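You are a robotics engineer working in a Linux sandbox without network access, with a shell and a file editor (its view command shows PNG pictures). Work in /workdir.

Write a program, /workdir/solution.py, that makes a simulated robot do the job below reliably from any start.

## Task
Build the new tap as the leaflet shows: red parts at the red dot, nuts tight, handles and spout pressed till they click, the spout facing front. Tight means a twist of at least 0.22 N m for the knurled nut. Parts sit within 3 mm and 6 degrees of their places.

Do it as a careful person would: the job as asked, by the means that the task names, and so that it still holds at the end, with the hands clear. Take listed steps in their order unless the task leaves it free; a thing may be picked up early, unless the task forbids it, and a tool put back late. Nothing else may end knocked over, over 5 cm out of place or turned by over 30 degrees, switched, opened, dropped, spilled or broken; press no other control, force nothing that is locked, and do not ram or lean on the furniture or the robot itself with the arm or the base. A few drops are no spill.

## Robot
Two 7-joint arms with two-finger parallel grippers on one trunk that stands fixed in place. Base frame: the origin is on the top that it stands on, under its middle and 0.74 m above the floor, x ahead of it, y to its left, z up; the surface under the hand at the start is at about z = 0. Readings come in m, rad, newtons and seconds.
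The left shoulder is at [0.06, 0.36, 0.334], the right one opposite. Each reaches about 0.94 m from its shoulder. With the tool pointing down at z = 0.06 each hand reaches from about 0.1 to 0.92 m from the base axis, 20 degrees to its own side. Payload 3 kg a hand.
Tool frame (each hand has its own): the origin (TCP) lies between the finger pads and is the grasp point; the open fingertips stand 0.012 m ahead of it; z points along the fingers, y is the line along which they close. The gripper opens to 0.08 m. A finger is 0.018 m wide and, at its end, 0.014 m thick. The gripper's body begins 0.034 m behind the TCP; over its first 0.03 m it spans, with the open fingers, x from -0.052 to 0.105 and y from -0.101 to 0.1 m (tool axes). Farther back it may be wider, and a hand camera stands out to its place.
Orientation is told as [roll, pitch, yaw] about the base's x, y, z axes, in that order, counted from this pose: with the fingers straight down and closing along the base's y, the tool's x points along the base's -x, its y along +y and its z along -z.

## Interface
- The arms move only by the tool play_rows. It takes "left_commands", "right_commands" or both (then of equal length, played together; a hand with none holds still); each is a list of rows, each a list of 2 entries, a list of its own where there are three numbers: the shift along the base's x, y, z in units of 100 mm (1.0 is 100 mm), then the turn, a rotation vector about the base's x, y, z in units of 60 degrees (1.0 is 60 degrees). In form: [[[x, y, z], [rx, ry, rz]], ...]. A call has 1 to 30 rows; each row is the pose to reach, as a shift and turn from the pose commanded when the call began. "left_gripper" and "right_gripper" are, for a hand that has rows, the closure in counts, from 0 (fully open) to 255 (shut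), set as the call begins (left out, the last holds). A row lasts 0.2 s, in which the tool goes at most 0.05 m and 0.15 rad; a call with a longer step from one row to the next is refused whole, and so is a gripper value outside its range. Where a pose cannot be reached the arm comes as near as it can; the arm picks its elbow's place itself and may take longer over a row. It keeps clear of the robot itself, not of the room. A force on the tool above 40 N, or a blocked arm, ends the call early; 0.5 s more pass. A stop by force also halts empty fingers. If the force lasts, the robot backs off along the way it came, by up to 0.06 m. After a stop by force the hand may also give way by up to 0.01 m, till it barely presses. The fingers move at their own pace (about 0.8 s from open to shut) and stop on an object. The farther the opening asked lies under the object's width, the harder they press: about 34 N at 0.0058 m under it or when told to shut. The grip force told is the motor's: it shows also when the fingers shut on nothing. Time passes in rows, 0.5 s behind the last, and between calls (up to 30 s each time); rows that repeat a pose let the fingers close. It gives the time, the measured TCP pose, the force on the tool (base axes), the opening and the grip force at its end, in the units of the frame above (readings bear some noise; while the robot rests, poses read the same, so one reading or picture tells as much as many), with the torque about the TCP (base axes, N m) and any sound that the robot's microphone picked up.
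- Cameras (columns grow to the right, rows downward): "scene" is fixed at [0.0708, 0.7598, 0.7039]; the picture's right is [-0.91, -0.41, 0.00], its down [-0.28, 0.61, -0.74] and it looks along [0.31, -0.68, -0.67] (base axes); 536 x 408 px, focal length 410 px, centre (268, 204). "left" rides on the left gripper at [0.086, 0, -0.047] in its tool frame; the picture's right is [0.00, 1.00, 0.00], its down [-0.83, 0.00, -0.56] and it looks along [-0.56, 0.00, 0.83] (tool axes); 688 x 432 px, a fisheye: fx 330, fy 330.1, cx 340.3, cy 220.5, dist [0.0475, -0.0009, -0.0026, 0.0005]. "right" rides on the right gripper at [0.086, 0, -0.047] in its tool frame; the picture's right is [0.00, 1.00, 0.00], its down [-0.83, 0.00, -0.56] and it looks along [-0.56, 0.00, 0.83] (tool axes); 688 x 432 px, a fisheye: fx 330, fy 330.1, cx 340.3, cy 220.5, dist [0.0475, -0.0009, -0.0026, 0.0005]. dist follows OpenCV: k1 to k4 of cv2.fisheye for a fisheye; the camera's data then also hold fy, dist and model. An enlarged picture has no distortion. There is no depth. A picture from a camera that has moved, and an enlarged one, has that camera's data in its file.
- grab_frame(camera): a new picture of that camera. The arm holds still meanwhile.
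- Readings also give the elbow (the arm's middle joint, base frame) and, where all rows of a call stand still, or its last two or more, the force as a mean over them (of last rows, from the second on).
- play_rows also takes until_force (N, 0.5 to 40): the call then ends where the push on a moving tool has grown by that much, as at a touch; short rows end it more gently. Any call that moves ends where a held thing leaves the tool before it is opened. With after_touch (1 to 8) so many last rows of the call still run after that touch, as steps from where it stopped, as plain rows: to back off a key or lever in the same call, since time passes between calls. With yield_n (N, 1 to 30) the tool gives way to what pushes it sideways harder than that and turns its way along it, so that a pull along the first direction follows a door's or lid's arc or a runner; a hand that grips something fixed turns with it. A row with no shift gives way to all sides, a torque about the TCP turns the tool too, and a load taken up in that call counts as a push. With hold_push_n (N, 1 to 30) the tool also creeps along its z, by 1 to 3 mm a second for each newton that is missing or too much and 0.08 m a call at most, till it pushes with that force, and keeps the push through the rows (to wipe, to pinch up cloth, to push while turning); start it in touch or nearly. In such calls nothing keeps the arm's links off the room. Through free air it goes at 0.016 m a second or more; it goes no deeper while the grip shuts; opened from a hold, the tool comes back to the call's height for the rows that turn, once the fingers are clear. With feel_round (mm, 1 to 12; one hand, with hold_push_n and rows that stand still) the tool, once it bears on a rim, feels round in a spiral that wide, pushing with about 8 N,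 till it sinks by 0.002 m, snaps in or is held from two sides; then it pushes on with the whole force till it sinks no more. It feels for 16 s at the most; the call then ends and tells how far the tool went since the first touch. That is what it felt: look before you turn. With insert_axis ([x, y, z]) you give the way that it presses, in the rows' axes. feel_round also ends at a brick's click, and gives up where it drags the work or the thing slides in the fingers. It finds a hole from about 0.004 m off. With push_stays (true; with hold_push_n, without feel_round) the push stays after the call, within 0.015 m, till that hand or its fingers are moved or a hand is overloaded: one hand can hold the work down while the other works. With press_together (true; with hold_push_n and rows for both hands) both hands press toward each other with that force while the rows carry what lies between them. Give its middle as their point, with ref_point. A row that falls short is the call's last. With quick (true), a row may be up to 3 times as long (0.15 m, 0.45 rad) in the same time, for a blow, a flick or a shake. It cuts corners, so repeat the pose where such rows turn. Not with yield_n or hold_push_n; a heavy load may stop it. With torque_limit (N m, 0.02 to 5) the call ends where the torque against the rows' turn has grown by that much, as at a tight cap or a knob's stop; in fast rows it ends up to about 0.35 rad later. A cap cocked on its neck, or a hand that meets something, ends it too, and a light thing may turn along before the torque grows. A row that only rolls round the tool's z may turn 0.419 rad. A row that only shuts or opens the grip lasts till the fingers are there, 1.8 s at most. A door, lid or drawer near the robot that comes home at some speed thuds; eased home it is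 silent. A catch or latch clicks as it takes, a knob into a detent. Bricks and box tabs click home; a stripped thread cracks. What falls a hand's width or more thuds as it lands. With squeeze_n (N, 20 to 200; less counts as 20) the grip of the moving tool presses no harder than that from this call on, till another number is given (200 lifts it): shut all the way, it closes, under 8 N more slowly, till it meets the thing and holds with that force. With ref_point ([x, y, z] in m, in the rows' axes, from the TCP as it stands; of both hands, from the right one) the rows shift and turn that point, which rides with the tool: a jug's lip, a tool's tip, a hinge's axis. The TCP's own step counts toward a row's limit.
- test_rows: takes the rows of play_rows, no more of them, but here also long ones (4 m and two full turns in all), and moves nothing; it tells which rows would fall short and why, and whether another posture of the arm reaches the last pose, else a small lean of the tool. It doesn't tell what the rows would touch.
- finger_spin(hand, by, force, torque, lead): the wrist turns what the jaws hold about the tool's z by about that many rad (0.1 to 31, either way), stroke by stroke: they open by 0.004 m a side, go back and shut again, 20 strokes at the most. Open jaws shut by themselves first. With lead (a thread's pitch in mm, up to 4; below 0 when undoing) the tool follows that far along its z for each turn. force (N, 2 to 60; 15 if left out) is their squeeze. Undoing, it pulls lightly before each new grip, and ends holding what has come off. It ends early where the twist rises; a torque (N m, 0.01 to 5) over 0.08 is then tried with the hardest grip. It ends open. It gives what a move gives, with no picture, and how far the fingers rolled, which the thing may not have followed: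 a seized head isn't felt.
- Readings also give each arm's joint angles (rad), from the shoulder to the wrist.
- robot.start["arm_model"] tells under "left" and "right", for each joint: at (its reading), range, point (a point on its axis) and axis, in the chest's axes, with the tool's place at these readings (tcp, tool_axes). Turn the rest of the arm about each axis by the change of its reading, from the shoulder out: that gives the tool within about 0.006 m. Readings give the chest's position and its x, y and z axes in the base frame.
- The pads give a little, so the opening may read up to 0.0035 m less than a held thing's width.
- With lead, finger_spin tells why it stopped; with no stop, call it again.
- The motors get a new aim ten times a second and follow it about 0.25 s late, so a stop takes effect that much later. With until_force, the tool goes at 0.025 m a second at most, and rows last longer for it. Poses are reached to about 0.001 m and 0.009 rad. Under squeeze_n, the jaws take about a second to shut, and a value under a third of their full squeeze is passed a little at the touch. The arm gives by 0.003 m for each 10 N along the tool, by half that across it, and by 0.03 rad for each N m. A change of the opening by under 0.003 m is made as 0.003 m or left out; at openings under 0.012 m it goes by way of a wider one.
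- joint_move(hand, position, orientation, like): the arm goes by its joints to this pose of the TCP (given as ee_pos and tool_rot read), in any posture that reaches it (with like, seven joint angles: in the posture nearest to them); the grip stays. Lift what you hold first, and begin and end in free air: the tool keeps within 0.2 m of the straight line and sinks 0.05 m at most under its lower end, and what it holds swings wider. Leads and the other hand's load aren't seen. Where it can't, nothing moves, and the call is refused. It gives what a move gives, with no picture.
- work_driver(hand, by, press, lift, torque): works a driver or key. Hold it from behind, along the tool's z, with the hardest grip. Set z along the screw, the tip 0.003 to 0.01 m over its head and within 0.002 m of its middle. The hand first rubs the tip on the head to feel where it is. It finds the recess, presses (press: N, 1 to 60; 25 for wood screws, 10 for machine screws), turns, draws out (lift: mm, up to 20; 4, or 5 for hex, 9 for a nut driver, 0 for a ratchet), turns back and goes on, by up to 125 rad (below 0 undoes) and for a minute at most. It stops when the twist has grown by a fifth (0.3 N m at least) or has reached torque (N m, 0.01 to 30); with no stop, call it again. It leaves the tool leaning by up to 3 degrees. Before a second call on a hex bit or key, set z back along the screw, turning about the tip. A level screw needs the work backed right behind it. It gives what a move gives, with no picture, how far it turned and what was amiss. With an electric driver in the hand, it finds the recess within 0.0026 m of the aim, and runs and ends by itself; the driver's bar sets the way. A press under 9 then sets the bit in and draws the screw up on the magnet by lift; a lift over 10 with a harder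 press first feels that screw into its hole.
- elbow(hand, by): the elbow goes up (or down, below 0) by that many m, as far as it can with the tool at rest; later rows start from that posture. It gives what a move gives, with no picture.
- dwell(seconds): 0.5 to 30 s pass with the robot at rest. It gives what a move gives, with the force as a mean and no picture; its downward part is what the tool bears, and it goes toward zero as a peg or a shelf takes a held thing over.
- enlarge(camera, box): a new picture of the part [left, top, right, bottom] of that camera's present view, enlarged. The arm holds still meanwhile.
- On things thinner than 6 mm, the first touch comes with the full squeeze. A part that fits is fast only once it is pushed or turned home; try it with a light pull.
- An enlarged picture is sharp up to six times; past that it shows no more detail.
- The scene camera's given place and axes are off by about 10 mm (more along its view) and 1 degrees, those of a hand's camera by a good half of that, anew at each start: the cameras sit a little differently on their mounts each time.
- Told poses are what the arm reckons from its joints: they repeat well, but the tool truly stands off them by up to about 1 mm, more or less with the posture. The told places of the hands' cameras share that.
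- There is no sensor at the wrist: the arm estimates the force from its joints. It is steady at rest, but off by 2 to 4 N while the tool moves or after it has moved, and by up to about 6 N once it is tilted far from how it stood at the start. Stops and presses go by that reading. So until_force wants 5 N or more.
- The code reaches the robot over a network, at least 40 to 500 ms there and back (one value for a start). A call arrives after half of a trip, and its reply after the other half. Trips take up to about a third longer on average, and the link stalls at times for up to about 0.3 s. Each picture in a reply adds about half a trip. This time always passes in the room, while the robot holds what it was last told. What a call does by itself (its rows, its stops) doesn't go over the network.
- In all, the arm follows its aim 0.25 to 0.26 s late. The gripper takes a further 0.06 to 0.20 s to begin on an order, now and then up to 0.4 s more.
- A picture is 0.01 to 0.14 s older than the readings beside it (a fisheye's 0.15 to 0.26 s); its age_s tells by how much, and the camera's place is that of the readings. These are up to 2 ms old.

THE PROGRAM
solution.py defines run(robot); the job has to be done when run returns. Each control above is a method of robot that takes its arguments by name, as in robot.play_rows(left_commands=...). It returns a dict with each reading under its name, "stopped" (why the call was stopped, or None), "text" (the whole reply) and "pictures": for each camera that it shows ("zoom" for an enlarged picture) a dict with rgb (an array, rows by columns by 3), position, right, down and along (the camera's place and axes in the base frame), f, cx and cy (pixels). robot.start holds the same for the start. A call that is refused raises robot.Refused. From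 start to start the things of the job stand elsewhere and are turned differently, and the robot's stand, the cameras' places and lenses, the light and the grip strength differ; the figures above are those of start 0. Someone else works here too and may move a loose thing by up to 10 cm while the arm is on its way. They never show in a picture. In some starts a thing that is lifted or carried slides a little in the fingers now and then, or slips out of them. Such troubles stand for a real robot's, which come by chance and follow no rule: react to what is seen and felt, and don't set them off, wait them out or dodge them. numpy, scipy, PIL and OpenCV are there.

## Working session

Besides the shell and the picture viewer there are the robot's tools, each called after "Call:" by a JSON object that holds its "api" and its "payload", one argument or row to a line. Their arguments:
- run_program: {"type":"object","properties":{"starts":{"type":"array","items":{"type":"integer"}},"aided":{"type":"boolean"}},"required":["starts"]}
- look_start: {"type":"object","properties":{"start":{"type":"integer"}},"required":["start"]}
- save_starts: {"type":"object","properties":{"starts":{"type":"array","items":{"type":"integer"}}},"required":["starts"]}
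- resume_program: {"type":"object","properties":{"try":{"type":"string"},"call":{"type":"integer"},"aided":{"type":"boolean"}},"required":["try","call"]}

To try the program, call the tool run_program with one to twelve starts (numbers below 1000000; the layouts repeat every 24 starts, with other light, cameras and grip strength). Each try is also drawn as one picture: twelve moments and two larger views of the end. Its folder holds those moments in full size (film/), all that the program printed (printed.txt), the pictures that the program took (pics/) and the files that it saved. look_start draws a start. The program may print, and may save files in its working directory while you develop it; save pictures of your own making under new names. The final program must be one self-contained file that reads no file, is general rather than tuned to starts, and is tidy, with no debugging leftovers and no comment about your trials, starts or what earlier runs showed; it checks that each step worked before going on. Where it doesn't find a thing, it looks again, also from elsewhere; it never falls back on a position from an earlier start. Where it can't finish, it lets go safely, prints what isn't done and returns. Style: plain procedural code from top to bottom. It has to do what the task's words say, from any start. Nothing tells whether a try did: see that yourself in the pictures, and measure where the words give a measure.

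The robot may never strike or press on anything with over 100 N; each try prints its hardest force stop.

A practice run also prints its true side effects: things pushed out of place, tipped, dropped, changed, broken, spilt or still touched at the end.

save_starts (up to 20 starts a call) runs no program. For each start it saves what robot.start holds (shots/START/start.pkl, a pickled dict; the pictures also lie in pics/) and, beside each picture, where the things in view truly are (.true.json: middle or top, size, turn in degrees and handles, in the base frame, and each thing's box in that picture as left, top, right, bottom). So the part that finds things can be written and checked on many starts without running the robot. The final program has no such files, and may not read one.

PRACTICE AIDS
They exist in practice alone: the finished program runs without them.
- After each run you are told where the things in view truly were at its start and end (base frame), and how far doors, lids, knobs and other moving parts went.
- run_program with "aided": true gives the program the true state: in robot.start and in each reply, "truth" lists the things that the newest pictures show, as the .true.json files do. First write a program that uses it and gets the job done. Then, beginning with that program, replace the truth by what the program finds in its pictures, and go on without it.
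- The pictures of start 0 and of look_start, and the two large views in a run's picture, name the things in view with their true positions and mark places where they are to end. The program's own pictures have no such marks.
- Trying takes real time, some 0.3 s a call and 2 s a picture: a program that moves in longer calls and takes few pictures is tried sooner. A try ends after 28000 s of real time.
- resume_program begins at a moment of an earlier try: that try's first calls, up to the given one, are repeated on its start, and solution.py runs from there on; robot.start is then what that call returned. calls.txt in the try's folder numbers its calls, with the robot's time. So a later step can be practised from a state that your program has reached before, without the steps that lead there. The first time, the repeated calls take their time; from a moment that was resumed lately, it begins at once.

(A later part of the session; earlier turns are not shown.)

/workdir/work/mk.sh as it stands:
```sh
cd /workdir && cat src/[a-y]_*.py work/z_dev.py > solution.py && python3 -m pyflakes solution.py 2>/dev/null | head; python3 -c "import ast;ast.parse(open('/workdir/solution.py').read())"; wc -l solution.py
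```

```bash
cd /workdir && sh work/mk.sh && wc -l src/*.py solution.py && cat src/j_job.py
```

```text
1797 solution.py
    18 src/a_head.py
   124 src/b_kin.py
   113 src/c_room.py
   124 src/d_move.py
   126 src/e_view.py
   147 src/f_shapes.py
   339 src/g_see.py
   202 src/h_plan.py
   144 src/i_survey.py
   378 src/j_job.py
  1797 solution.py
  3512 total


# ---------------------------------------------------------------------------------------------
# Handling
# ---------------------------------------------------------------------------------------------

def close_view(robot, w, hand, thing, reach):
    """A picture of a thing, with whatever stands in front of it masked out."""
    view = photograph(robot, w, hand, middle(thing), reach)
    if thing["in_block"] or thing["state"] != "loose":
        return mask_out(view, [])
    sight = np.concatenate(sight_lines(placed(part_balls(thing), thing["foot"], thing["axes"])[:, :3], view["eye"]))
    others = room(w, [thing])[3:] + mast() + [s for h in HANDS for s in pedestal(w["arms"][h])]
    return mask_out(view, [s for s in others if clearance(sight, [s]) < -0.001])


def fit_sway(view, thing, frame, sway):
    """Tilts and turns a rod or spout about the middle of the hole in which it stands."""
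    pivot = thing["foot"] + 0.011 * thing["axes"][:, 2]
    seen = fit([view], thing, [0, 0, 0, *sway], [0.01] * 6, 0.0007, frame, pivot)
    return fit([view], seen, [0, 0, 0, *(0.01 * np.sign(sway))], [0.0025] * 6, 0.0003, frame, pivot)


def look_closely(robot, w, hand, thing):
    """Measures a loose thing from just above it. False if it is no longer there."""
    reach = 0.11 if thing["kind"] == "spout" else 0.055
    if thing["in_socket"]:
        return True
    if thing["in_block"]:
        view = mask_out(photograph(robot, w, hand, middle(w["block"]), 0.11), [])
        block = fit_on_table([view], w["block"], 0.01, 0.05)
        log(w, "block", round(block["score"], 2), errors(w, block), view=view, thing=block)
        if block["score"] < 0.25:
            return False
        w["block"] = block
        rest_in_block(w)
        view = close_view(robot, w, hand, thing, reach)
        seen = fit_sway(view, thing, block["axes"], [0.07, 0.07, 0] if thing["kind"] == "rod" else [0.03, 0, 0.25])
        thing["in_block"] = seen["score"] > 0.2
    elif thing["tumbled"]:
        view = close_view(robot, w, hand, thing, reach)
        seen = fit_at_rest([view], thing, at_height(middle(thing), sole(thing)), 0.009, SHAPES[thing["kind"]]["rests"])
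        seen = fit_on_table([view], seen, 0.001, 0.03 * is_lying(seen), (0.0004, 0.0002))
    else:
        view = close_view(robot, w, hand, thing, reach)
        seen = fit_on_table([view], thing, 0.012)
    log(w, "close", round(seen["score"], 2), errors(w, seen), view=view, thing=seen)
    if seen["score"] <= 0.2:
        return False
    thing.update(seen)
    return True


def holds(w, thing):
    return opening(w, thing["hand"]) > 0.0015


def holds_well(w, thing):
    """Whether the fingers are as far apart as the part is wide where it was to be gripped."""
    return not thing["rough"] and abs(opening(w, thing["hand"]) - measure(thing, "width")) < 0.0045


def held_pose(w, thing):
    """The held thing where the tool now has it."""
    p, R = tool_pose(w, thing["hand"])
    return dict(thing, foot=p + R @ thing["hold"][0], axes=R @ thing["hold"][1])


def let_go(robot, w, thing):
    """Opens the fingers a little and lifts the hand; from a spout it first backs out from under the arch."""
    hand = thing["hand"]
    set_fingers(robot, w, hand, max(opening(w, hand) + 0.01, 0.02))
    if thing["kind"] == "spout":
        shift(robot, w, hand, -0.04 * w["aim"][hand][1][:, 2], step=0.01)
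    shift(robot, w, hand, np.clip(0.3 - w["aim"][hand][0][2], 0, HOVER) * UP)


def lose(robot, w, thing):
    """Gives a held thing up as missing and gets the hand clear."""
    thing.update(held_pose(w, thing), state="missing", rough=False, slipped=True, in_socket=False, socket_empty=False)
    log(w, "LOST", opening(w, thing["hand"]), errors(w, thing))
    w["refuted"] = []
    let_go(robot, w, thing)


def way_out(w, thing):
    """The least sideways shift after which a held part can rise past the stand's overhanging top."""
    now = held_pose(w, thing)
    shifts = np.outer([0, 8, -8, 16, -16, 30, -30], tap_axes(w["dots"])[:, 0]) / 1000
    gaps = [clearance(placed(part_balls(thing), now["foot"] + shifts + z * UP, now["axes"]), stand_solids(w["dots"])[:1])
            for z in (0.01, 0.02, 0.04)]
    return shifts[np.minimum(np.min(gaps, 0), 0.003).argmax()]


def doubt(w, thing, plan):
    """Notes that a thing wasn't where a grasp was aimed."""
    w["failed"].append((plan["hand"], plan["p"], plan["R"]))
    w["refuted"].append((thing["kind"], middle(thing)))
    thing.update(state="missing", socket_empty=thing["socket_empty"] or thing["in_socket"], in_socket=False)


def pick_up(robot, w, thing, plan):
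    """Grips a loose thing and, unless it sits in its socket, lifts it. If that works it is then "held"."""
    hand, planned = plan["hand"], dict(thing)
    if not go_to(robot, w, hand, plan["hover"]):
        w["failed"].append((hand, plan["p"], plan["R"]))
        return
    set_fingers(robot, w, hand, plan["width"])
    if not look_closely(robot, w, hand, thing):
        doubt(w, thing, plan)
        return
    turn = thing["axes"] @ planned["axes"].T
    p = thing["foot"] + turn @ (plan["p"] - planned["foot"])
    R = about(2, heading(turn[:, 0])) @ plan["R"]
    if np.linalg.norm(p - plan["p"]) > 0.007 or np.abs(turn - np.eye(3)).max() > 0.25:
        log(w, "replan")
        return
    if not (glide(robot, w, hand, p + 0.045 * UP, R) and glide(robot, w, hand, p, step=0.005, until_force=7)):
        log(w, "descent failed", np.round((tool_pose(w, hand)[0] - p) * 1000), text=True)
        w["failed"].append((hand, plan["p"], plan["R"]))
        if thing["in_socket"]:
            doubt(w, thing, plan)
        glide(robot, w, hand, p + HOVER * UP, R)
        return
    set_fingers(robot, w, hand, 0.0)
    thing.update(hand=hand, rough=plan.get("rough", False))
    if not (holds_well(w, thing) or (holds(w, thing) and thing["rough"])):
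        log(w, "missed", opening(w, hand), errors(w, thing))
        doubt(w, thing, plan)
        set_fingers(robot, w, hand, plan["width"])
        shift(robot, w, hand, HOVER * UP)
        return
    thing.update(state="held", hold=hold_of(thing, *tool_pose(w, hand)))
    log(w, "gripped", opening(w, hand), w["reading"][hand + "_gripper_force"], inhand=thing)
    if thing["in_socket"]:
        if height_left(w, thing, thing["socket"]) > 0.005 or thing["kind"] == "spout":
            draw_from_socket(robot, w, thing)
    elif thing["in_block"] and not draw_from_block(robot, w, thing):
        lose(robot, w, thing)
    else:
        aside = way_out(w, thing)
        if aside.any():
            shift(robot, w, hand, aside + 0.003 * UP, step=0.005)
        shift(robot, w, hand, HOVER * UP)
        log(w, "lifted", opening(w, hand), inhand=thing)
        if w["reading"]["stopped"] or not holds(w, thing):
            lose(robot, w, thing)


def draw_from_socket(robot, w, thing):
    """Lifts a held part gently clear of its socket, and lets go of it if it sticks."""
    height = measure(thing, "entry") + 0.025 - held_pose(w, thing)["foot"][2]
    thing["in_socket"] = False
    if not (shift(robot, w, thing["hand"], height * UP, step=0.005, until_force=15) and holds(w, thing)):
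        lose(robot, w, thing)


def draw_from_block(robot, w, thing):
    """Sets the rod or the spout upright in its hole and draws it out. True if the block stayed behind."""
    hand, now = thing["hand"], held_pose(w, thing)
    pivot = now["foot"] + 0.011 * now["axes"][:, 2]
    p, R = tool_for(thing["hold"], pivot - 0.011 * UP, turn_onto(now["axes"][:, 2], UP) @ now["axes"])
    for rock in (0.0, 0.02, -0.02):
        tilt = Rotation.from_rotvec(rock * w["block"]["axes"][:, 1]).as_matrix()
        glide(robot, w, hand, pivot + tilt @ (p - pivot), tilt @ R, step=0.003)
        shift(robot, w, hand, 0.03 * UP, step=0.004, until_force=8)
        if not holds(w, thing):
            return False
        view = mask_out(photograph(robot, w, hand, middle(w["block"]), 0.11), thing_solids(held_pose(w, thing)))
        block = fit_on_table([view], w["block"], 0.004, 0.03)
        log(w, "drawn", round(block["score"], 2), errors(w, block), view=view, thing=block, inhand=thing)
        if block["score"] > 0.25 and held_pose(w, thing)["foot"][2] > 2 * BLOCK_HALF[2]:
            thing["in_block"] = False
            return True
        glide(robot, w, hand, p, step=0.004, until_force=8)
    return False


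def height_left(w, thing, socket):
    return held_pose(w, thing)["foot"][2] - seat_of(w, thing["kind"], socket)[0][2]


def lower_in(robot, w, thing, socket):
    """Lowers a held part to its seat, feeling for the hole where it lands on a rim."""
    hand = thing["hand"]
    for spiral in (0, 3, 5):
        if spiral:
            play(robot, w, hand, [w["aim"][hand]] * 5, hold_push_n=10, feel_round=spiral, insert_axis=[0, 0, -1])
            w["aim"][hand] = tool_pose(w, hand)
            log(w, "felt", round(height_left(w, thing, socket) * 1000, 1), inhand=thing)
        if holds_well(w, thing):
            shift(robot, w, hand, -(height_left(w, thing, socket) + 0.005) * UP, step=0.003, until_force=6)
            log(w, "lowered", round(height_left(w, thing, socket) * 1000, 1), inhand=thing)
        if not holds_well(w, thing) or height_left(w, thing, socket) < 0.006:
            return holds_well(w, thing)
    return False


def press_home(robot, w, thing, socket):
    """Presses a held handle or spout down, harder each time, till it clicks."""
    for force in (15, 22, 29, 36):
        if not w["clicked"] and holds(w, thing) and height_left(w, thing, socket) > -0.006:
            shift(robot, w, thing["hand"], -0.0004 * force * UP, step=0.0008, until_force=force)
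            shift(robot, w, thing["hand"], (tool_pose(w, thing["hand"])[0] - w["aim"][thing["hand"]][0]) * UP)
            log(w, "pressed", force, "snap" * w["clicked"], round(height_left(w, thing, socket) * 1000, 1), inhand=thing, force=thing["hand"])
    return w["clicked"]


def put_back(robot, w, thing):
    """Stands the rod or the spout in the block again. True if it is there."""
    hand = thing["hand"]
    plan = plan_fitting(w, hand, thing, thing["hold"], "block")
    if not (plan and go_to(robot, w, hand, plan["hover"]) and holds_well(w, thing)):
        return False
    glide(robot, w, hand, plan["p"] + 0.03 * UP, step=0.01)
    if not lower_in(robot, w, thing, "block"):
        shift(robot, w, hand, HOVER * UP)
        return False
    thing["in_block"] = True
    rest_in_block(w)
    let_go(robot, w, thing)
    return True


def set_down(robot, w, thing, socket):
    """Puts a held part down on a free spot of the table, or back in the block."""
    hand = thing["hand"]
    if thing["kind"] in ("rod", "spout") and holds_well(w, thing) and put_back(robot, w, thing):
        return
    for onward in (socket, socket, None):
        plan = holds(w, thing) and plan_setting_down(w, hand, thing, thing["hold"], onward)
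        if plan and go_to(robot, w, hand, plan["hover"]) and holds(w, thing):
            glide(robot, w, hand, plan["p"] + 0.012 * UP, step=0.01, until_force=6)
            glide(robot, w, hand, plan["p"] - 0.002 * UP, step=0.002, until_force=5)
            if holds(w, thing) and sole(held_pose(w, thing)) < 0.025:
                thing.update(foot=plan["foot"], axes=plan["axes"], state="loose", tumbled=True, rough=False)
                let_go(robot, w, thing)
                log(w, "set down", errors(w, thing))
                return
            shift(robot, w, hand, HOVER * UP)
        if plan:
            w["failed"].append((hand, plan["p"], plan["R"]))
    if holds(w, thing):
        shift(robot, w, hand, -sole(held_pose(w, thing)) * UP, step=0.005, until_force=5)
    lose(robot, w, thing)


def tap_shift(w, view, socket):
    """How far off the arm's reckoning has the tap in this posture, by the nearest dot in view."""
    order = (1, 0) if socket == "blue" else (0, 1)
    for i in order:
        for dot in dots_near(view, ("red", "blue")[i], w["dots"][i], 0.015, 0.0002):
            return dot - w["dots"][i]
    return np.zeros(3)


def bring_over(robot, w, thing, socket):
    """Carries a held part to just above its socket. True if it is there."""
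    hand = thing["hand"]
    plan = holds_well(w, thing) and plan_fitting(w, hand, thing, thing["hold"], socket)
    if not (plan and go_to(robot, w, hand, plan["hover"]) and holds_well(w, thing)):
        return False
    foot = seat_of(w, thing["kind"], socket)[0]
    view = photograph(robot, w, hand, foot + 0.04 * UP, 0.12)
    correction = tap_shift(w, view, socket)
    log(w, "over", np.round(correction * 1000, 1), view=view, thing=held_pose(w, thing), inhand=thing)
    glide(robot, w, hand, plan["p"] + correction + (measure(thing, "entry") + 0.006 - foot[2]) * UP, step=0.005, until_force=8)
    log(w, "aligned", inhand=thing)
    return True


def put_in(robot, w, thing, socket):
    """Seats a part that is held over its socket. If it is then seen in its place, it is "fitted"."""
    w["clicked"] = False
    if lower_in(robot, w, thing, socket) and (thing["kind"] not in CLICKING or press_home(robot, w, thing, socket)):
        foot, axes = seat_of(w, thing["kind"], socket)
        thing.update(state="fitted", foot=foot, axes=axes, in_socket=False)
        let_go(robot, w, thing)
        view = close_view(robot, w, thing["hand"], thing, 0.11 if thing["kind"] == "spout" else 0.06)
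        seen = fit_in_socket(w, [view], thing)
        log(w, "FITTED", thing["kind"], round(seen["score"], 2), 0, errors(w, thing), view=view, thing=seen)
        if seen["score"] < 0.17:
            thing.update(state="missing", slipped=True, socket_empty=False)
    elif holds_well(w, thing):
        draw_from_socket(robot, w, thing)
    else:
        lose(robot, w, thing)


def fit_part(robot, w, kind, socket):
    """Fetches and fits one part, looking for it anew whenever it isn't where it was. True once it is on."""
    searches = 0
    for _ in range(30):
        spare = [t for t in w["things"] if t["kind"] == kind and t["colour"] in (None, socket) and t["state"] != "fitted"]
        thing = min(spare, key=lambda t: ((t["state"] == "missing") == (searches > 1), not t["in_socket"]))
        thing["socket"] = socket
        if thing["state"] == "missing":
            searches += 1
            if searches > 8:
                break
            log(w, "search")
            search(robot, w, thing)
            continue
        for w["berth"] in BERTHS:
            plan = plan_pick(w, thing, socket)
            if plan:
                break
        log(w, "PLAN", kind, socket, plan and (plan["hand"], round(float(plan["cost"]), 1), plan.get("move_first"), plan.get("rough"), round(float(np.arcsin(plan["R"][2, 0])), 1)))
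        if plan is None:
            w["refuted"].append((kind, middle(thing)))
            thing["state"] = "missing"
            continue
        pick_up(robot, w, thing, plan)
        if thing["state"] == "held" and (thing["in_socket"] or (
                not plan.get("move_first") and bring_over(robot, w, thing, socket))):
            put_in(robot, w, thing, socket)
        if thing["state"] == "held":
            set_down(robot, w, thing, socket)
        if thing["state"] == "fitted":
            return True
    return False


def tighten(robot, w, socket):
    """Turns a nut down stroke by stroke, till it has stopped the hand three times in a row."""
    plan = plan_tightening(w, socket)
    if plan is None or not go_to(robot, w, plan["hand"], plan["hover"]):
        return False
    hand, R = plan["hand"], plan["R"]
    set_fingers(robot, w, hand, 0.044)
    p = plan["p"] + tap_shift(w, photograph(robot, w, hand, plan["p"] - 0.03 * UP, 0.1), socket)
    glide(robot, w, hand, p, step=0.005, until_force=7)
    stops = []
    while len(stops) < 26 and sum(stops[-3:]) < 3:
        level = p - min(0.0003 * len(stops), 0.0035) * UP
        glide(robot, w, hand, level, about(2, STROKE) @ R)
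        set_fingers(robot, w, hand, 0.0)
        stops.append(not glide(robot, w, hand, level - 0.0004 * UP, about(2, -STROKE) @ R, torque_limit=0.32))
        log(w, "stroke", len(stops), round(Rotation.from_matrix(tool_pose(w, hand)[1] @ R.T).as_rotvec()[2], 2), opening(w, hand), nut=socket, quiet=not any(stops[-3:]))
        set_fingers(robot, w, hand, 0.044)
    shift(robot, w, hand, HOVER * UP)
    for thing in w["things"]:
        if (thing["kind"], thing["state"], thing["socket"]) == ("nut", "fitted", socket):
            thing["foot"] = at_height(thing["foot"], 0.078)
    return sum(stops[-3:]) == 3


# ---------------------------------------------------------------------------------------------
# The job
# ---------------------------------------------------------------------------------------------

STEPS = [(kind, side) for kind in ("valve", "nut", "shroud", "handle") for side in ("red", "blue")]
STEPS += [("rod", "rod"), ("spout", "spout")]


def new_world(start):
    things = [{"kind": kind, "colour": colour, "state": "missing", "socket": None, "in_block": kind in ("rod", "spout"),
               "in_socket": False, "tumbled": False, "slipped": False, "socket_empty": True, "rough": False}
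              for kind, colour in PARTS]
    w = {"reading": start, "arms": read_arm_models(start), "lenses": start["pictures"], "white": {},
         "mounts": {hand: np.zeros(6) for hand in HANDS}, "dots": None, "block": None, "leaflet": None,
         "things": things, "surveyed": False, "working": HANDS[0], "failed": [], "clicked": False,
         "refuted": [], "berth": BERTHS[0], "dice": np.random.default_rng(0)}
    w["aim"] = {hand: tool_pose(w, hand) for hand in HANDS}
    return w


def run(robot):
    w = new_world(robot.start)
    left_to_do = list(STEPS)
    if survey(robot, w):
        for kind, socket in STEPS:
            if not fit_part(robot, w, kind, socket) or (kind == "nut" and not tighten(robot, w, socket)):
                break
            left_to_do.pop(0)
    for hand in HANDS:
        park(robot, w, hand)
    print("Not done: " + ", ".join(map(" ".join, left_to_do)) if left_to_do else "The tap is built.")
```

```bash
cd /workdir && cat src/h_plan.py
```

```text
# ---------------------------------------------------------------------------------------------
# Planning: which hand takes a part, how, and where it can put it
# ---------------------------------------------------------------------------------------------

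YAWS = np.arange(24) * np.pi / 12
LEANS = (0.0, 0.2, -0.2, 0.4, -0.4, -0.53, 0.6, 0.8, 0.93, 1.05)
HOVER = 0.075
STROKE = 0.85


def lean_cost(R):
    lean = np.arccos(np.clip(-R[..., 2, 2], -1, 1))
    return lean + lean ** 2


def plan_descent(w, hand, poses, solids, tool, rise, spin=0.0):
    """Of these (p, R, cost), the tool pose best reached straight down from `rise` above it."""
    places, turns, costs = (np.array(column) for column in zip(*poses))
    balls = np.stack([placed(tool, places + share * rise * UP, turns) for share in (0, 0.3, 0.6)])
    gaps = clearance(balls, solids[1:]).min(0)
    usable = (gaps > 0.0005) & (clearance(balls[0], solids[:1]) > 0.002)
    for failed_hand, p, R in w["failed"]:
        alike = (np.linalg.norm(places - p, axis=1) < 0.015) & (np.abs(turns - R).max((1, 2)) < 0.3)
        costs = costs + 3 * alike * (failed_hand == hand)
    costs = costs + lean_cost(turns) + 3 * ramp(gaps, np.clip(gaps.max(), 0.005, 0.016), 0.0) ** 2
    best = None
    for i in sorted(np.flatnonzero(usable), key=lambda i: costs[i]):
        if best and costs[i] >= best["cost"] - 0.1:
            break
        q, cost = best_posture(w, hand, places[i], turns[i], solids, tool, 0.0, spin)
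        if q is None or (best and costs[i] + cost >= best["cost"]):
            continue
        way = follow(w["arms"][hand], q, places[i] + rise * UP, turns[i])
        if way is not None and posture_gap(w, hand, way, solids, tool).min() > 0:
            cost += costs[i] + 0.5 * awkwardness(w["arms"][hand], way[-1])
            if not best or cost < best["cost"]:
                best = {"hand": hand, "p": places[i], "R": turns[i], "hover": way[-1], "rise": rise, "cost": cost}
    return best


def grasp_choices(w, thing):
    """Lists of tool poses (p, R, cost) that take a part; those of one list hold it alike."""
    foot, axes = thing["foot"], thing["axes"]
    if axes[2, 2] > 0.7:
        offset = 0.004 if thing["kind"] == "spout" else 0.0
        points = [foot + axes @ [offset, 0, grip / 1000] for grip in SHAPES[thing["kind"]]["grips"]]
    else:
        waist = foot + axes[:, 2] * measure(thing, "waist")
        points = [at_height(waist, max(waist[2], sole(thing) + 0.0175))]
    if is_lying(thing):
        return [[(points[0], tool_rotation(heading(axes[:, 2]) + turn, lean), 0.0)]
                for lean in LEANS for turn in (0, np.pi)]
    if thing["kind"] == "spout":
        return [[(points[0], tool_rotation(heading(axes[:, 0]) + turn, lean), cost)]
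                for turn, cost in ((0, 0.0), (np.pi, 2.0)) for lean in LEANS[:5]]
    yaws = YAWS + heading(tap_axes(w["dots"])[:, 0])
    return [[(p + about(2, yaw) @ [aside, 0, 0], tool_rotation(yaw, lean), 0.5 * rank + 200 * abs(aside)) for yaw in yaws]
            for aside in (0.0, 0.004, -0.004) for lean in LEANS for rank, p in enumerate(points)]


def plan_grasp(w, hand, thing, poses, width=None):
    """The best of these grasps; one from which the camera first has a free view is preferred."""
    solids = room(w, [] if width or thing["kind"] == "spout" else [thing])
    width = width or measure(thing, "width") + 0.016
    eyes = np.array([p + HOVER * UP + R @ CAMERA_PLACE for p, R, _ in poses])
    hidden = clearance(sight_lines(middle(thing), eyes), room(w, [thing])[3:]) < 0
    poses = [(p, R, cost + 2 * blind) for (p, R, cost), blind in zip(poses, hidden)]
    plan = plan_descent(w, hand, poses, solids, hand_balls(width), HOVER)
    return plan and dict(plan, width=width)


def plan_rough_grasp(w, thing):
    """A grip, askew or end to end if need be, that only serves to bring a part out of a tight place."""
    if thing["kind"] == "spout":
        points, tangents = spout_line()[9::3], unit(np.gradient(spout_line(), axis=0))[9::3]
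    else:
        points = np.outer([measure(thing, "waist"), profile(thing)[-1, 0] / 2, profile(thing)[-1, 0] / 5], UP)
        tangents = [UP] * 3
    poses = []
    for point, tangent in zip(thing["foot"] + points @ thing["axes"].T, tangents @ thing["axes"].T):
        for yaw in YAWS + heading(tangent):
            for roll, lean, _, _ in ball_grid([0, 0.2, -0.2, 0.45, -0.45], [0, 0.4, -0.4, 0.8], [0], 0):
                R = about(2, yaw) @ about(0, roll) @ tool_rotation(0.0, lean)
                askew = np.arcsin(min(abs(R[:, 1] @ tangent), 1))
                poses.append((point - 0.008 * R[:, 2], R, 2 * np.sin(2 * askew) + askew + 3 * abs(roll)))
    plans = [plan_grasp(w, hand, thing, poses, width) for hand in HANDS for width in (0.026, 0.036, 0.048, 0.062, 0.08)]
    plan = min(filter(None, plans), key=lambda plan: plan["cost"], default=None)
    return plan and dict(plan, move_first=True, rough=True)


def hold_of(thing, p, R):
    """Foot and axes of a part in the tool frame, once the pads have centred and squared it."""
    foot, axes = R.T @ (thing["foot"] - p), R.T @ thing["axes"]
    if thing.get("rough"):
        return foot, axes
    if thing["kind"] != "spout":
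        axes = about(1, np.arctan2(axes[0, 2], axes[2, 2]))
    return foot * [1, 0, 1], axes


def tool_for(hold, foot, axes):
    R = axes @ hold[1].T
    return foot - R @ hold[0], R


def seat_of(w, kind, socket):
    """Foot and axes of a part in a socket of the tap or in the block; a spout's x axis is its front."""
    if socket == "block":
        hole = SPOUT_HOLE if kind == "spout" else ROD_HOLE
        return w["block"]["foot"] + w["block"]["axes"] @ [hole, 0, HOLE_FLOOR], w["block"]["axes"]
    return on_tap(w["dots"], *SOCKETS[socket], SHAPES[kind]["seat"] / 1000), tap_axes(w["dots"]) @ about(2, np.pi)


def plan_fitting(w, hand, thing, hold, socket):
    foot, axes = seat_of(w, thing["kind"], socket)
    turns = [0.0] if thing["kind"] == "spout" else YAWS
    poses = [tool_for(hold, foot, about(2, turn) @ axes) + (0.0,) for turn in turns]
    rise = 0.095 if thing["kind"] in ("rod", "spout") else measure(thing, "entry") + 0.02 - foot[2]
    return plan_descent(w, hand, poses, room(w, [thing]), hand_balls(measure(thing, "width") + 0.01), rise)


def plan_direct(w, thing, socket):
    """The best grasp by a hand that can go on to fit the part."""
    best = None
    for poses in grasp_choices(w, thing):
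        _, R, least = poses[0]
        least += lean_cost(R) + lean_cost(thing["axes"].T @ R) + 0.1
        for hand in HANDS:
            grasp = (not best or least < best["cost"]) and least < 7 and plan_grasp(w, hand, thing, poses)
            fitting = grasp and plan_fitting(w, hand, thing, hold_of(thing, grasp["p"], grasp["R"]), socket)
            if fitting:
                grasp["cost"] += fitting["cost"] + 0.4 * (hand != w["working"])
                if not best or grasp["cost"] < best["cost"]:
                    best = grasp
    return best


def free_spots(w, thing):
    """Roomy places on the table in front of the robot, the roomiest first."""
    spots = np.array(ball_grid(np.arange(0.16, 0.5, 0.03), np.arange(-0.54, 0.55, 0.03), [0.02], 0.0))
    solids = room(w, [thing])[1:] + mast() + [s for hand in HANDS for s in pedestal(w["arms"][hand])]
    gaps = clearance(spots[:, None], solids) * on_table(w, spots[:, :3], 0.12)
    near_base = np.min([np.hypot(*(spots[:, :2] - w["arms"][hand]["shoulder"][:2]).T) for hand in HANDS], 0)
    worth = np.minimum(gaps, 0.09) - 0.3 * ramp(near_base, 0.33, 0.1) - 0.04 * np.abs(spots[:, 1])
    chosen = []
    for spot in spots[np.argsort(-worth)][:, :3]:
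        if len(chosen) < 6 and all(np.linalg.norm(spot - other) > 0.08 for other in chosen):
            chosen.append(spot)
    return [at_height(spot, 0.0) for spot in chosen]


def plan_setting_down(w, hand, thing, hold, socket=None):
    """Where to put a held part down, upright if it can be; with a socket, so that it can be fitted next."""
    solids, tool = room(w, [thing]), hand_balls(measure(thing, "width") + 0.01)
    as_it_was = [np.arccos(np.clip(thing["axes"][2, 2], -1, 1))]
    for tilt in as_it_was if thing.get("rough") else np.radians(SHAPES[thing["kind"]]["rests"][:2]):
        for spot in free_spots(w, thing):
            poses = [tool_for(hold, pose["foot"], pose["axes"]) + (6 * abs(slack),)
                     for slack in (0.0, 0.15, -0.15) for side in ((1, -1) if tilt else (1,))
                     for pose in resting(thing, spot, side * tilt + slack, YAWS[::2])]
            poses = [pose for pose in poses if pose[1][2, 2] < -0.2]
            plan = poses and plan_descent(w, hand, poses, solids, tool, HOVER)
            if plan:
                axes = plan["R"] @ hold[1]
                rests = resting(thing, spot, tilt, [heading(axes[:, 2]) if tilt else 0.0])
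                before, rest = dict(thing), min(rests, key=lambda pose: np.abs(pose["axes"] - axes).sum())
                thing.update(foot=rest["foot"], axes=rest["axes"])
                onward = socket is None or plan_direct(w, thing, socket)
                thing.update(before)
                if onward:
                    return dict(plan, foot=rest["foot"], axes=rest["axes"])
    return None


def plan_pick(w, thing, socket):
    """A direct grasp if there is a good one, else a grasp that brings the part to a better spot."""
    best = plan_direct(w, thing, socket)
    if (best and best["cost"] < 3.5 + 3 * is_lying(thing)) or thing["in_block"]:
        return best
    onward = socket if thing["axes"][2, 2] > -0.7 else None
    grasps = [plan_grasp(w, hand, thing, poses) for hand in HANDS for poses in grasp_choices(w, thing)]
    for grasp in sorted(filter(None, grasps), key=lambda g: g["cost"]):
        if best and grasp["cost"] + 2 > best["cost"]:
            break
        if plan_setting_down(w, grasp["hand"], thing, hold_of(thing, grasp["p"], grasp["R"]), onward):
            best = dict(grasp, move_first=True)
    if best and best["cost"] < 5 - 2.5 * is_lying(thing):
        return best
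    rough = plan_rough_grasp(w, thing)
    return rough if rough and (not best or rough["cost"] + 2 < best["cost"]) else best


def plan_tightening(w, socket):
    """A hand and posture that can turn a nut to and fro with the fingers clear of the hub."""
    foot, axes = seat_of(w, "nut", socket)
    front = heading(axes[:, 0])
    poses = [(foot + 0.0195 * UP, tool_rotation(front + side * np.pi / 2), 0.0) for side in (1, -1)]
    there = [t for t in w["things"] if t["state"] == "fitted" and t["socket"] == socket]
    plans = [plan_descent(w, hand, poses, room(w, there), hand_balls(0.043), 0.05, STROKE + 0.1) for hand in HANDS]
    return min(filter(None, plans), key=lambda plan: plan["cost"] + 0.7 * (plan["hand"] != w["working"]), default=None)
```

```bash
cd /workdir && cat work/ed.py && cat src/i_survey.py && cat work/show.py
```

```text
def sub(f,a,b,n=1):
    f=f if '/' in f else [g for g in __import__('glob').glob('/workdir/src/'+f+'_*.py')][0]
    s=open(f).read(); assert a in s,(f,a); open(f,'w').write(s.replace(a,b) if n==0 else s.replace(a,b,n))
def redef(f,name,text):
    import re,glob
    f=glob.glob('/workdir/src/'+f+'_*.py')[0]; s=open(f).read()
    m=re.search(r'^def '+name+r'\(.*?(?=^\S|\Z)',s[:],re.S|re.M); assert m,name
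    a=m.start(); m2=re.search(r'^\S',s[a+1:].split('\n',1)[1],re.M)
    b=len(s) if not m2 else a+1+len(s[a+1:].split('\n',1)[0])+1+m2.start()
    text=text.strip('\n')
    open(f,'w').write(s[:a]+(text+('\n\n\n' if b<len(s) else '\n') if text else '')+s[b:])


# ---------------------------------------------------------------------------------------------
# Looking round
# ---------------------------------------------------------------------------------------------

def carried_balls(w, hand):
    """The hand and what it holds, in the tool frame."""
    balls = hand_balls(opening(w, hand))
    held = [t for t in w["things"] if t["state"] == "held" and t["hand"] == hand]
    return np.concatenate([balls] + [placed(part_balls(t), *t["hold"]) for t in held])


def move_arm(robot, w, hand, goal):
    """Takes an arm to a posture, by another way if the first one fails. True if it got there."""
    for berth in (0.015, 0.03, 0.01, 0.02):
        way = find_way(w, hand, goal, room(w), carried_balls(w, hand), berth)
        log(w, "NOWAY", hand, np.round(joints(w, hand), 2), np.round(goal, 2), quiet=bool(way))
        if way and travel(robot, w, hand, way):
            return True
        if way and w["reading"].get("stopped"):
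            break
    return False


def park(robot, w, hand):
    return np.abs(joints(w, hand) - PARKED).max() < 0.3 or move_arm(robot, w, hand, PARKED)


def go_to(robot, w, hand, goal):
    w["working"] = hand
    return park(robot, w, OTHER[hand]) and move_arm(robot, w, hand, goal)


def view_from(robot, w, hands, poses, point, reach):
    """A picture of a point from the most comfortable of these tool poses, or None."""
    options = [best_posture(w, hand, p, R, room(w), hand_balls(0.08), 0.012) + (hand,)
               for hand in hands for p, R in poses]
    q, _, hand = min(options, key=lambda option: option[1] + 0.5 * (option[2] != w["working"]))
    if q is None or not go_to(robot, w, hand, q):
        return None
    return photograph(robot, w, hand, point, reach)


def aimed_at(point, distance, yaw, lean):
    """The tool pose whose camera looks straight at a point."""
    R = tool_rotation(yaw, lean)
    return point - R @ (CAMERA_PLACE + distance * CAMERA_AXES[:, 2]), R


def overview(robot, w, hand, places):
    """Wide pictures of the table, one from high over each place."""
    R = tool_rotation(0.0, 0.4)
    views = [view_from(robot, w, [hand], [(at_height(place, 0.55) - R @ CAMERA_PLACE, R)], at_height(place, 0.0), 0.4)
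             for place in places]
    return [view for view in views if view]


def calibrate_camera(robot, w, hand, views):
    """Looks at the dots from several sides and fits how the camera truly sits on its mount."""
    side = 1 if hand == "left" else -1
    between = w["dots"].mean(0)
    sightings = [s for view in views for s in sight_dots(view, w["dots"])]
    for yaw, lean in ((0, 0), (1.5, 0), (1.5, 0.9), (3, 0), (0, 0.9), (-1.5, 0.9), (-1.5, 0)):
        poses = [aimed_at(between, 0.27 + extra, turn - side * yaw, lean + 2 * extra)
                 if lean else (between + (0.16 + extra) * UP, tool_rotation(turn - side * yaw, tilt))
                 for turn in (0, 0.3, -0.3) for extra, tilt in ((0.0, 0.0), (0.04, 0.35), (0.04, -0.2))]
        for first in (0, 1, 2):
            view = view_from(robot, w, [hand], poses[first::3], between, 0.1)
            if view:
                sightings += sight_dots(view, w["dots"])
                break
    if len(sightings) < 8:
        return False
    w["mounts"][hand], dots, misfit = calibrate(sightings, w["dots"])
    log(w, "calibrated", hand, len(sightings), np.round(dots[:, :2].ravel() * 1000, 1), round(misfit * 1000, 2))
    w["dots"] = dots if hand == HANDS[0] else (w["dots"] + dots) / 2
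    for view in views:
        remount(view, w["mounts"][hand])
    return misfit < 0.0015


def rest_in_block(w):
    """Puts the rod and the spout that are still in the block where the block now is."""
    for thing in w["things"]:
        if thing["in_block"]:
            foot, axes = seat_of(w, thing["kind"], "block")
            thing.update(spout_in(w["block"]) if thing["kind"] == "spout" else {"foot": foot, "axes": axes}, state="loose")


def take_stock(w, views):
    """Finds what is still missing in these pictures. True once nothing is."""
    w["leaflet"] = w["leaflet"] or find_leaflet(w, views)
    if w["block"] is None:
        w["block"] = find_block(w, views)
        if w["block"] is not None:
            rest_in_block(w)
    missing = [t for t in w["things"] if t["state"] == "missing" and not t["in_block"]]
    if missing:
        find_parts(w, views, missing)
    return w["leaflet"] is not None and all(t["state"] != "missing" for t in w["things"])


def survey(robot, w):
    """Finds the dots, calibrates both cameras and finds the things. True if the job can begin."""
    views = []
    for hand, side in zip(HANDS, (1, -1)):
        own = overview(robot, w, hand, [(0.3, side * y) for y in (-0.12, 0.42, 0.16)])
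        for place in ((0.3, 0.0), (0.4, 0.25), (0.4, -0.25), (0.3, -0.35)):
            w["dots"] = find_dots(own) if w["dots"] is None else w["dots"]
            if w["dots"] is None:
                own += overview(robot, w, hand, [place])
        if w["dots"] is None or not calibrate_camera(robot, w, hand, own):
            return False
        views += own
    if not take_stock(w, views):
        for hand, side in (("right", -1), ("left", 1)):
            views += overview(robot, w, hand, [(0.2, side * 0.1), (0.42, side * 0.2), (0.42, side * 0.5)])
        take_stock(w, views)
    w["surveyed"] = w["leaflet"] is not None and w["block"] is not None
    log(w, "survey", errors(w))
    return w["surveyed"]


def search(robot, w, thing):
    """Looks for a missing thing: from two sides where it was last, then over the whole table."""
    last_block = w["block"]
    if thing["in_block"]:
        w["block"] = None
    centre = at_height(middle(thing) if "foot" in thing else w["dots"].mean(0), 0.0)
    views = []
    for leans in ((0.6, 0.45, 0.75), (0.15, 0.3, 0.95)):
        poses = [aimed_at(centre, distance, yaw, lean) for yaw in YAWS[::2] + w["dice"].uniform(0, 0.5)
                 for lean, distance in zip(leans, (0.36, 0.39, 0.42))]
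        views += filter(None, [view_from(robot, w, HANDS, poses, centre, 0.2)])
    if views:
        take_stock(w, views)
    for hand, side in zip(HANDS, (1, -1)):
        if thing["state"] == "missing":
            views += overview(robot, w, hand, [(0.22, side * 0.05), (0.3, side * 0.45), (0.42, side * 0.2)])
            take_stock(w, views)
    w["block"] = w["block"] or last_block
    if thing["state"] == "missing" and thing["kind"] in ("rod", "spout"):
        thing["in_block"] = not thing["in_block"]
import sys,re,glob
# prints only the unusual lines of the logs
def odd(l):
    t=l.split()[1]
    nums=[abs(float(x)) for m in re.findall(r'err\[([^\]]*)\]',l) for x in m.split()]
    big=bool(nums) and max(nums)>3.0
    if t in('wide','stroke','sweep','guess','search','LOST','felt') or 'held thing left' in l or 'heard: snap' in l or 'heard: thud' in l or t=='replan': return False
    if t=='FITTED': return float(l.split()[3])<0.2 or abs(float(l.split()[4]))>1.3 or max(nums+[0])>2.2
    if t=='calibrated': return float(l.split()[-1])>0.5
    if t=='survey': return 'MISSING' in l
    if t=='PLAN': return l.split()[4]=='None' or 'True' in l
    if t=='lowered': return big
    if t=='pressed': return ('snap' not in l and l.split()[2]=='36') or big
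    if t=='close': return big or float(l.split()[2])<0.25
    if t in('gripped','lifted','over','aligned','FITTED','touched','set','block','drawn','inhand'): return big
    return True
for d in sorted(glob.glob('/workdir/runs/%s*'%sys.argv[1])):
    print('==',d.split('/')[-1]); plan=''; n=0; seen={}
    for l in open(d+'/log.txt'):
        l=re.sub(r' +',' ',l.rstrip())
        if l.split()[1]=='PLAN': plan=' '.join(l.split()[2:4])
        key=(plan,l.split()[1]); seen[key]=seen.get(key,0)+odd(l)
        if odd(l) and seen[key]<=2:
            n+=1
            if n<=int((sys.argv+[9])[2]): print('[%s]'%plan,l[:int((sys.argv+[0,170])[3] if len(sys.argv)>3 else 170)])
```

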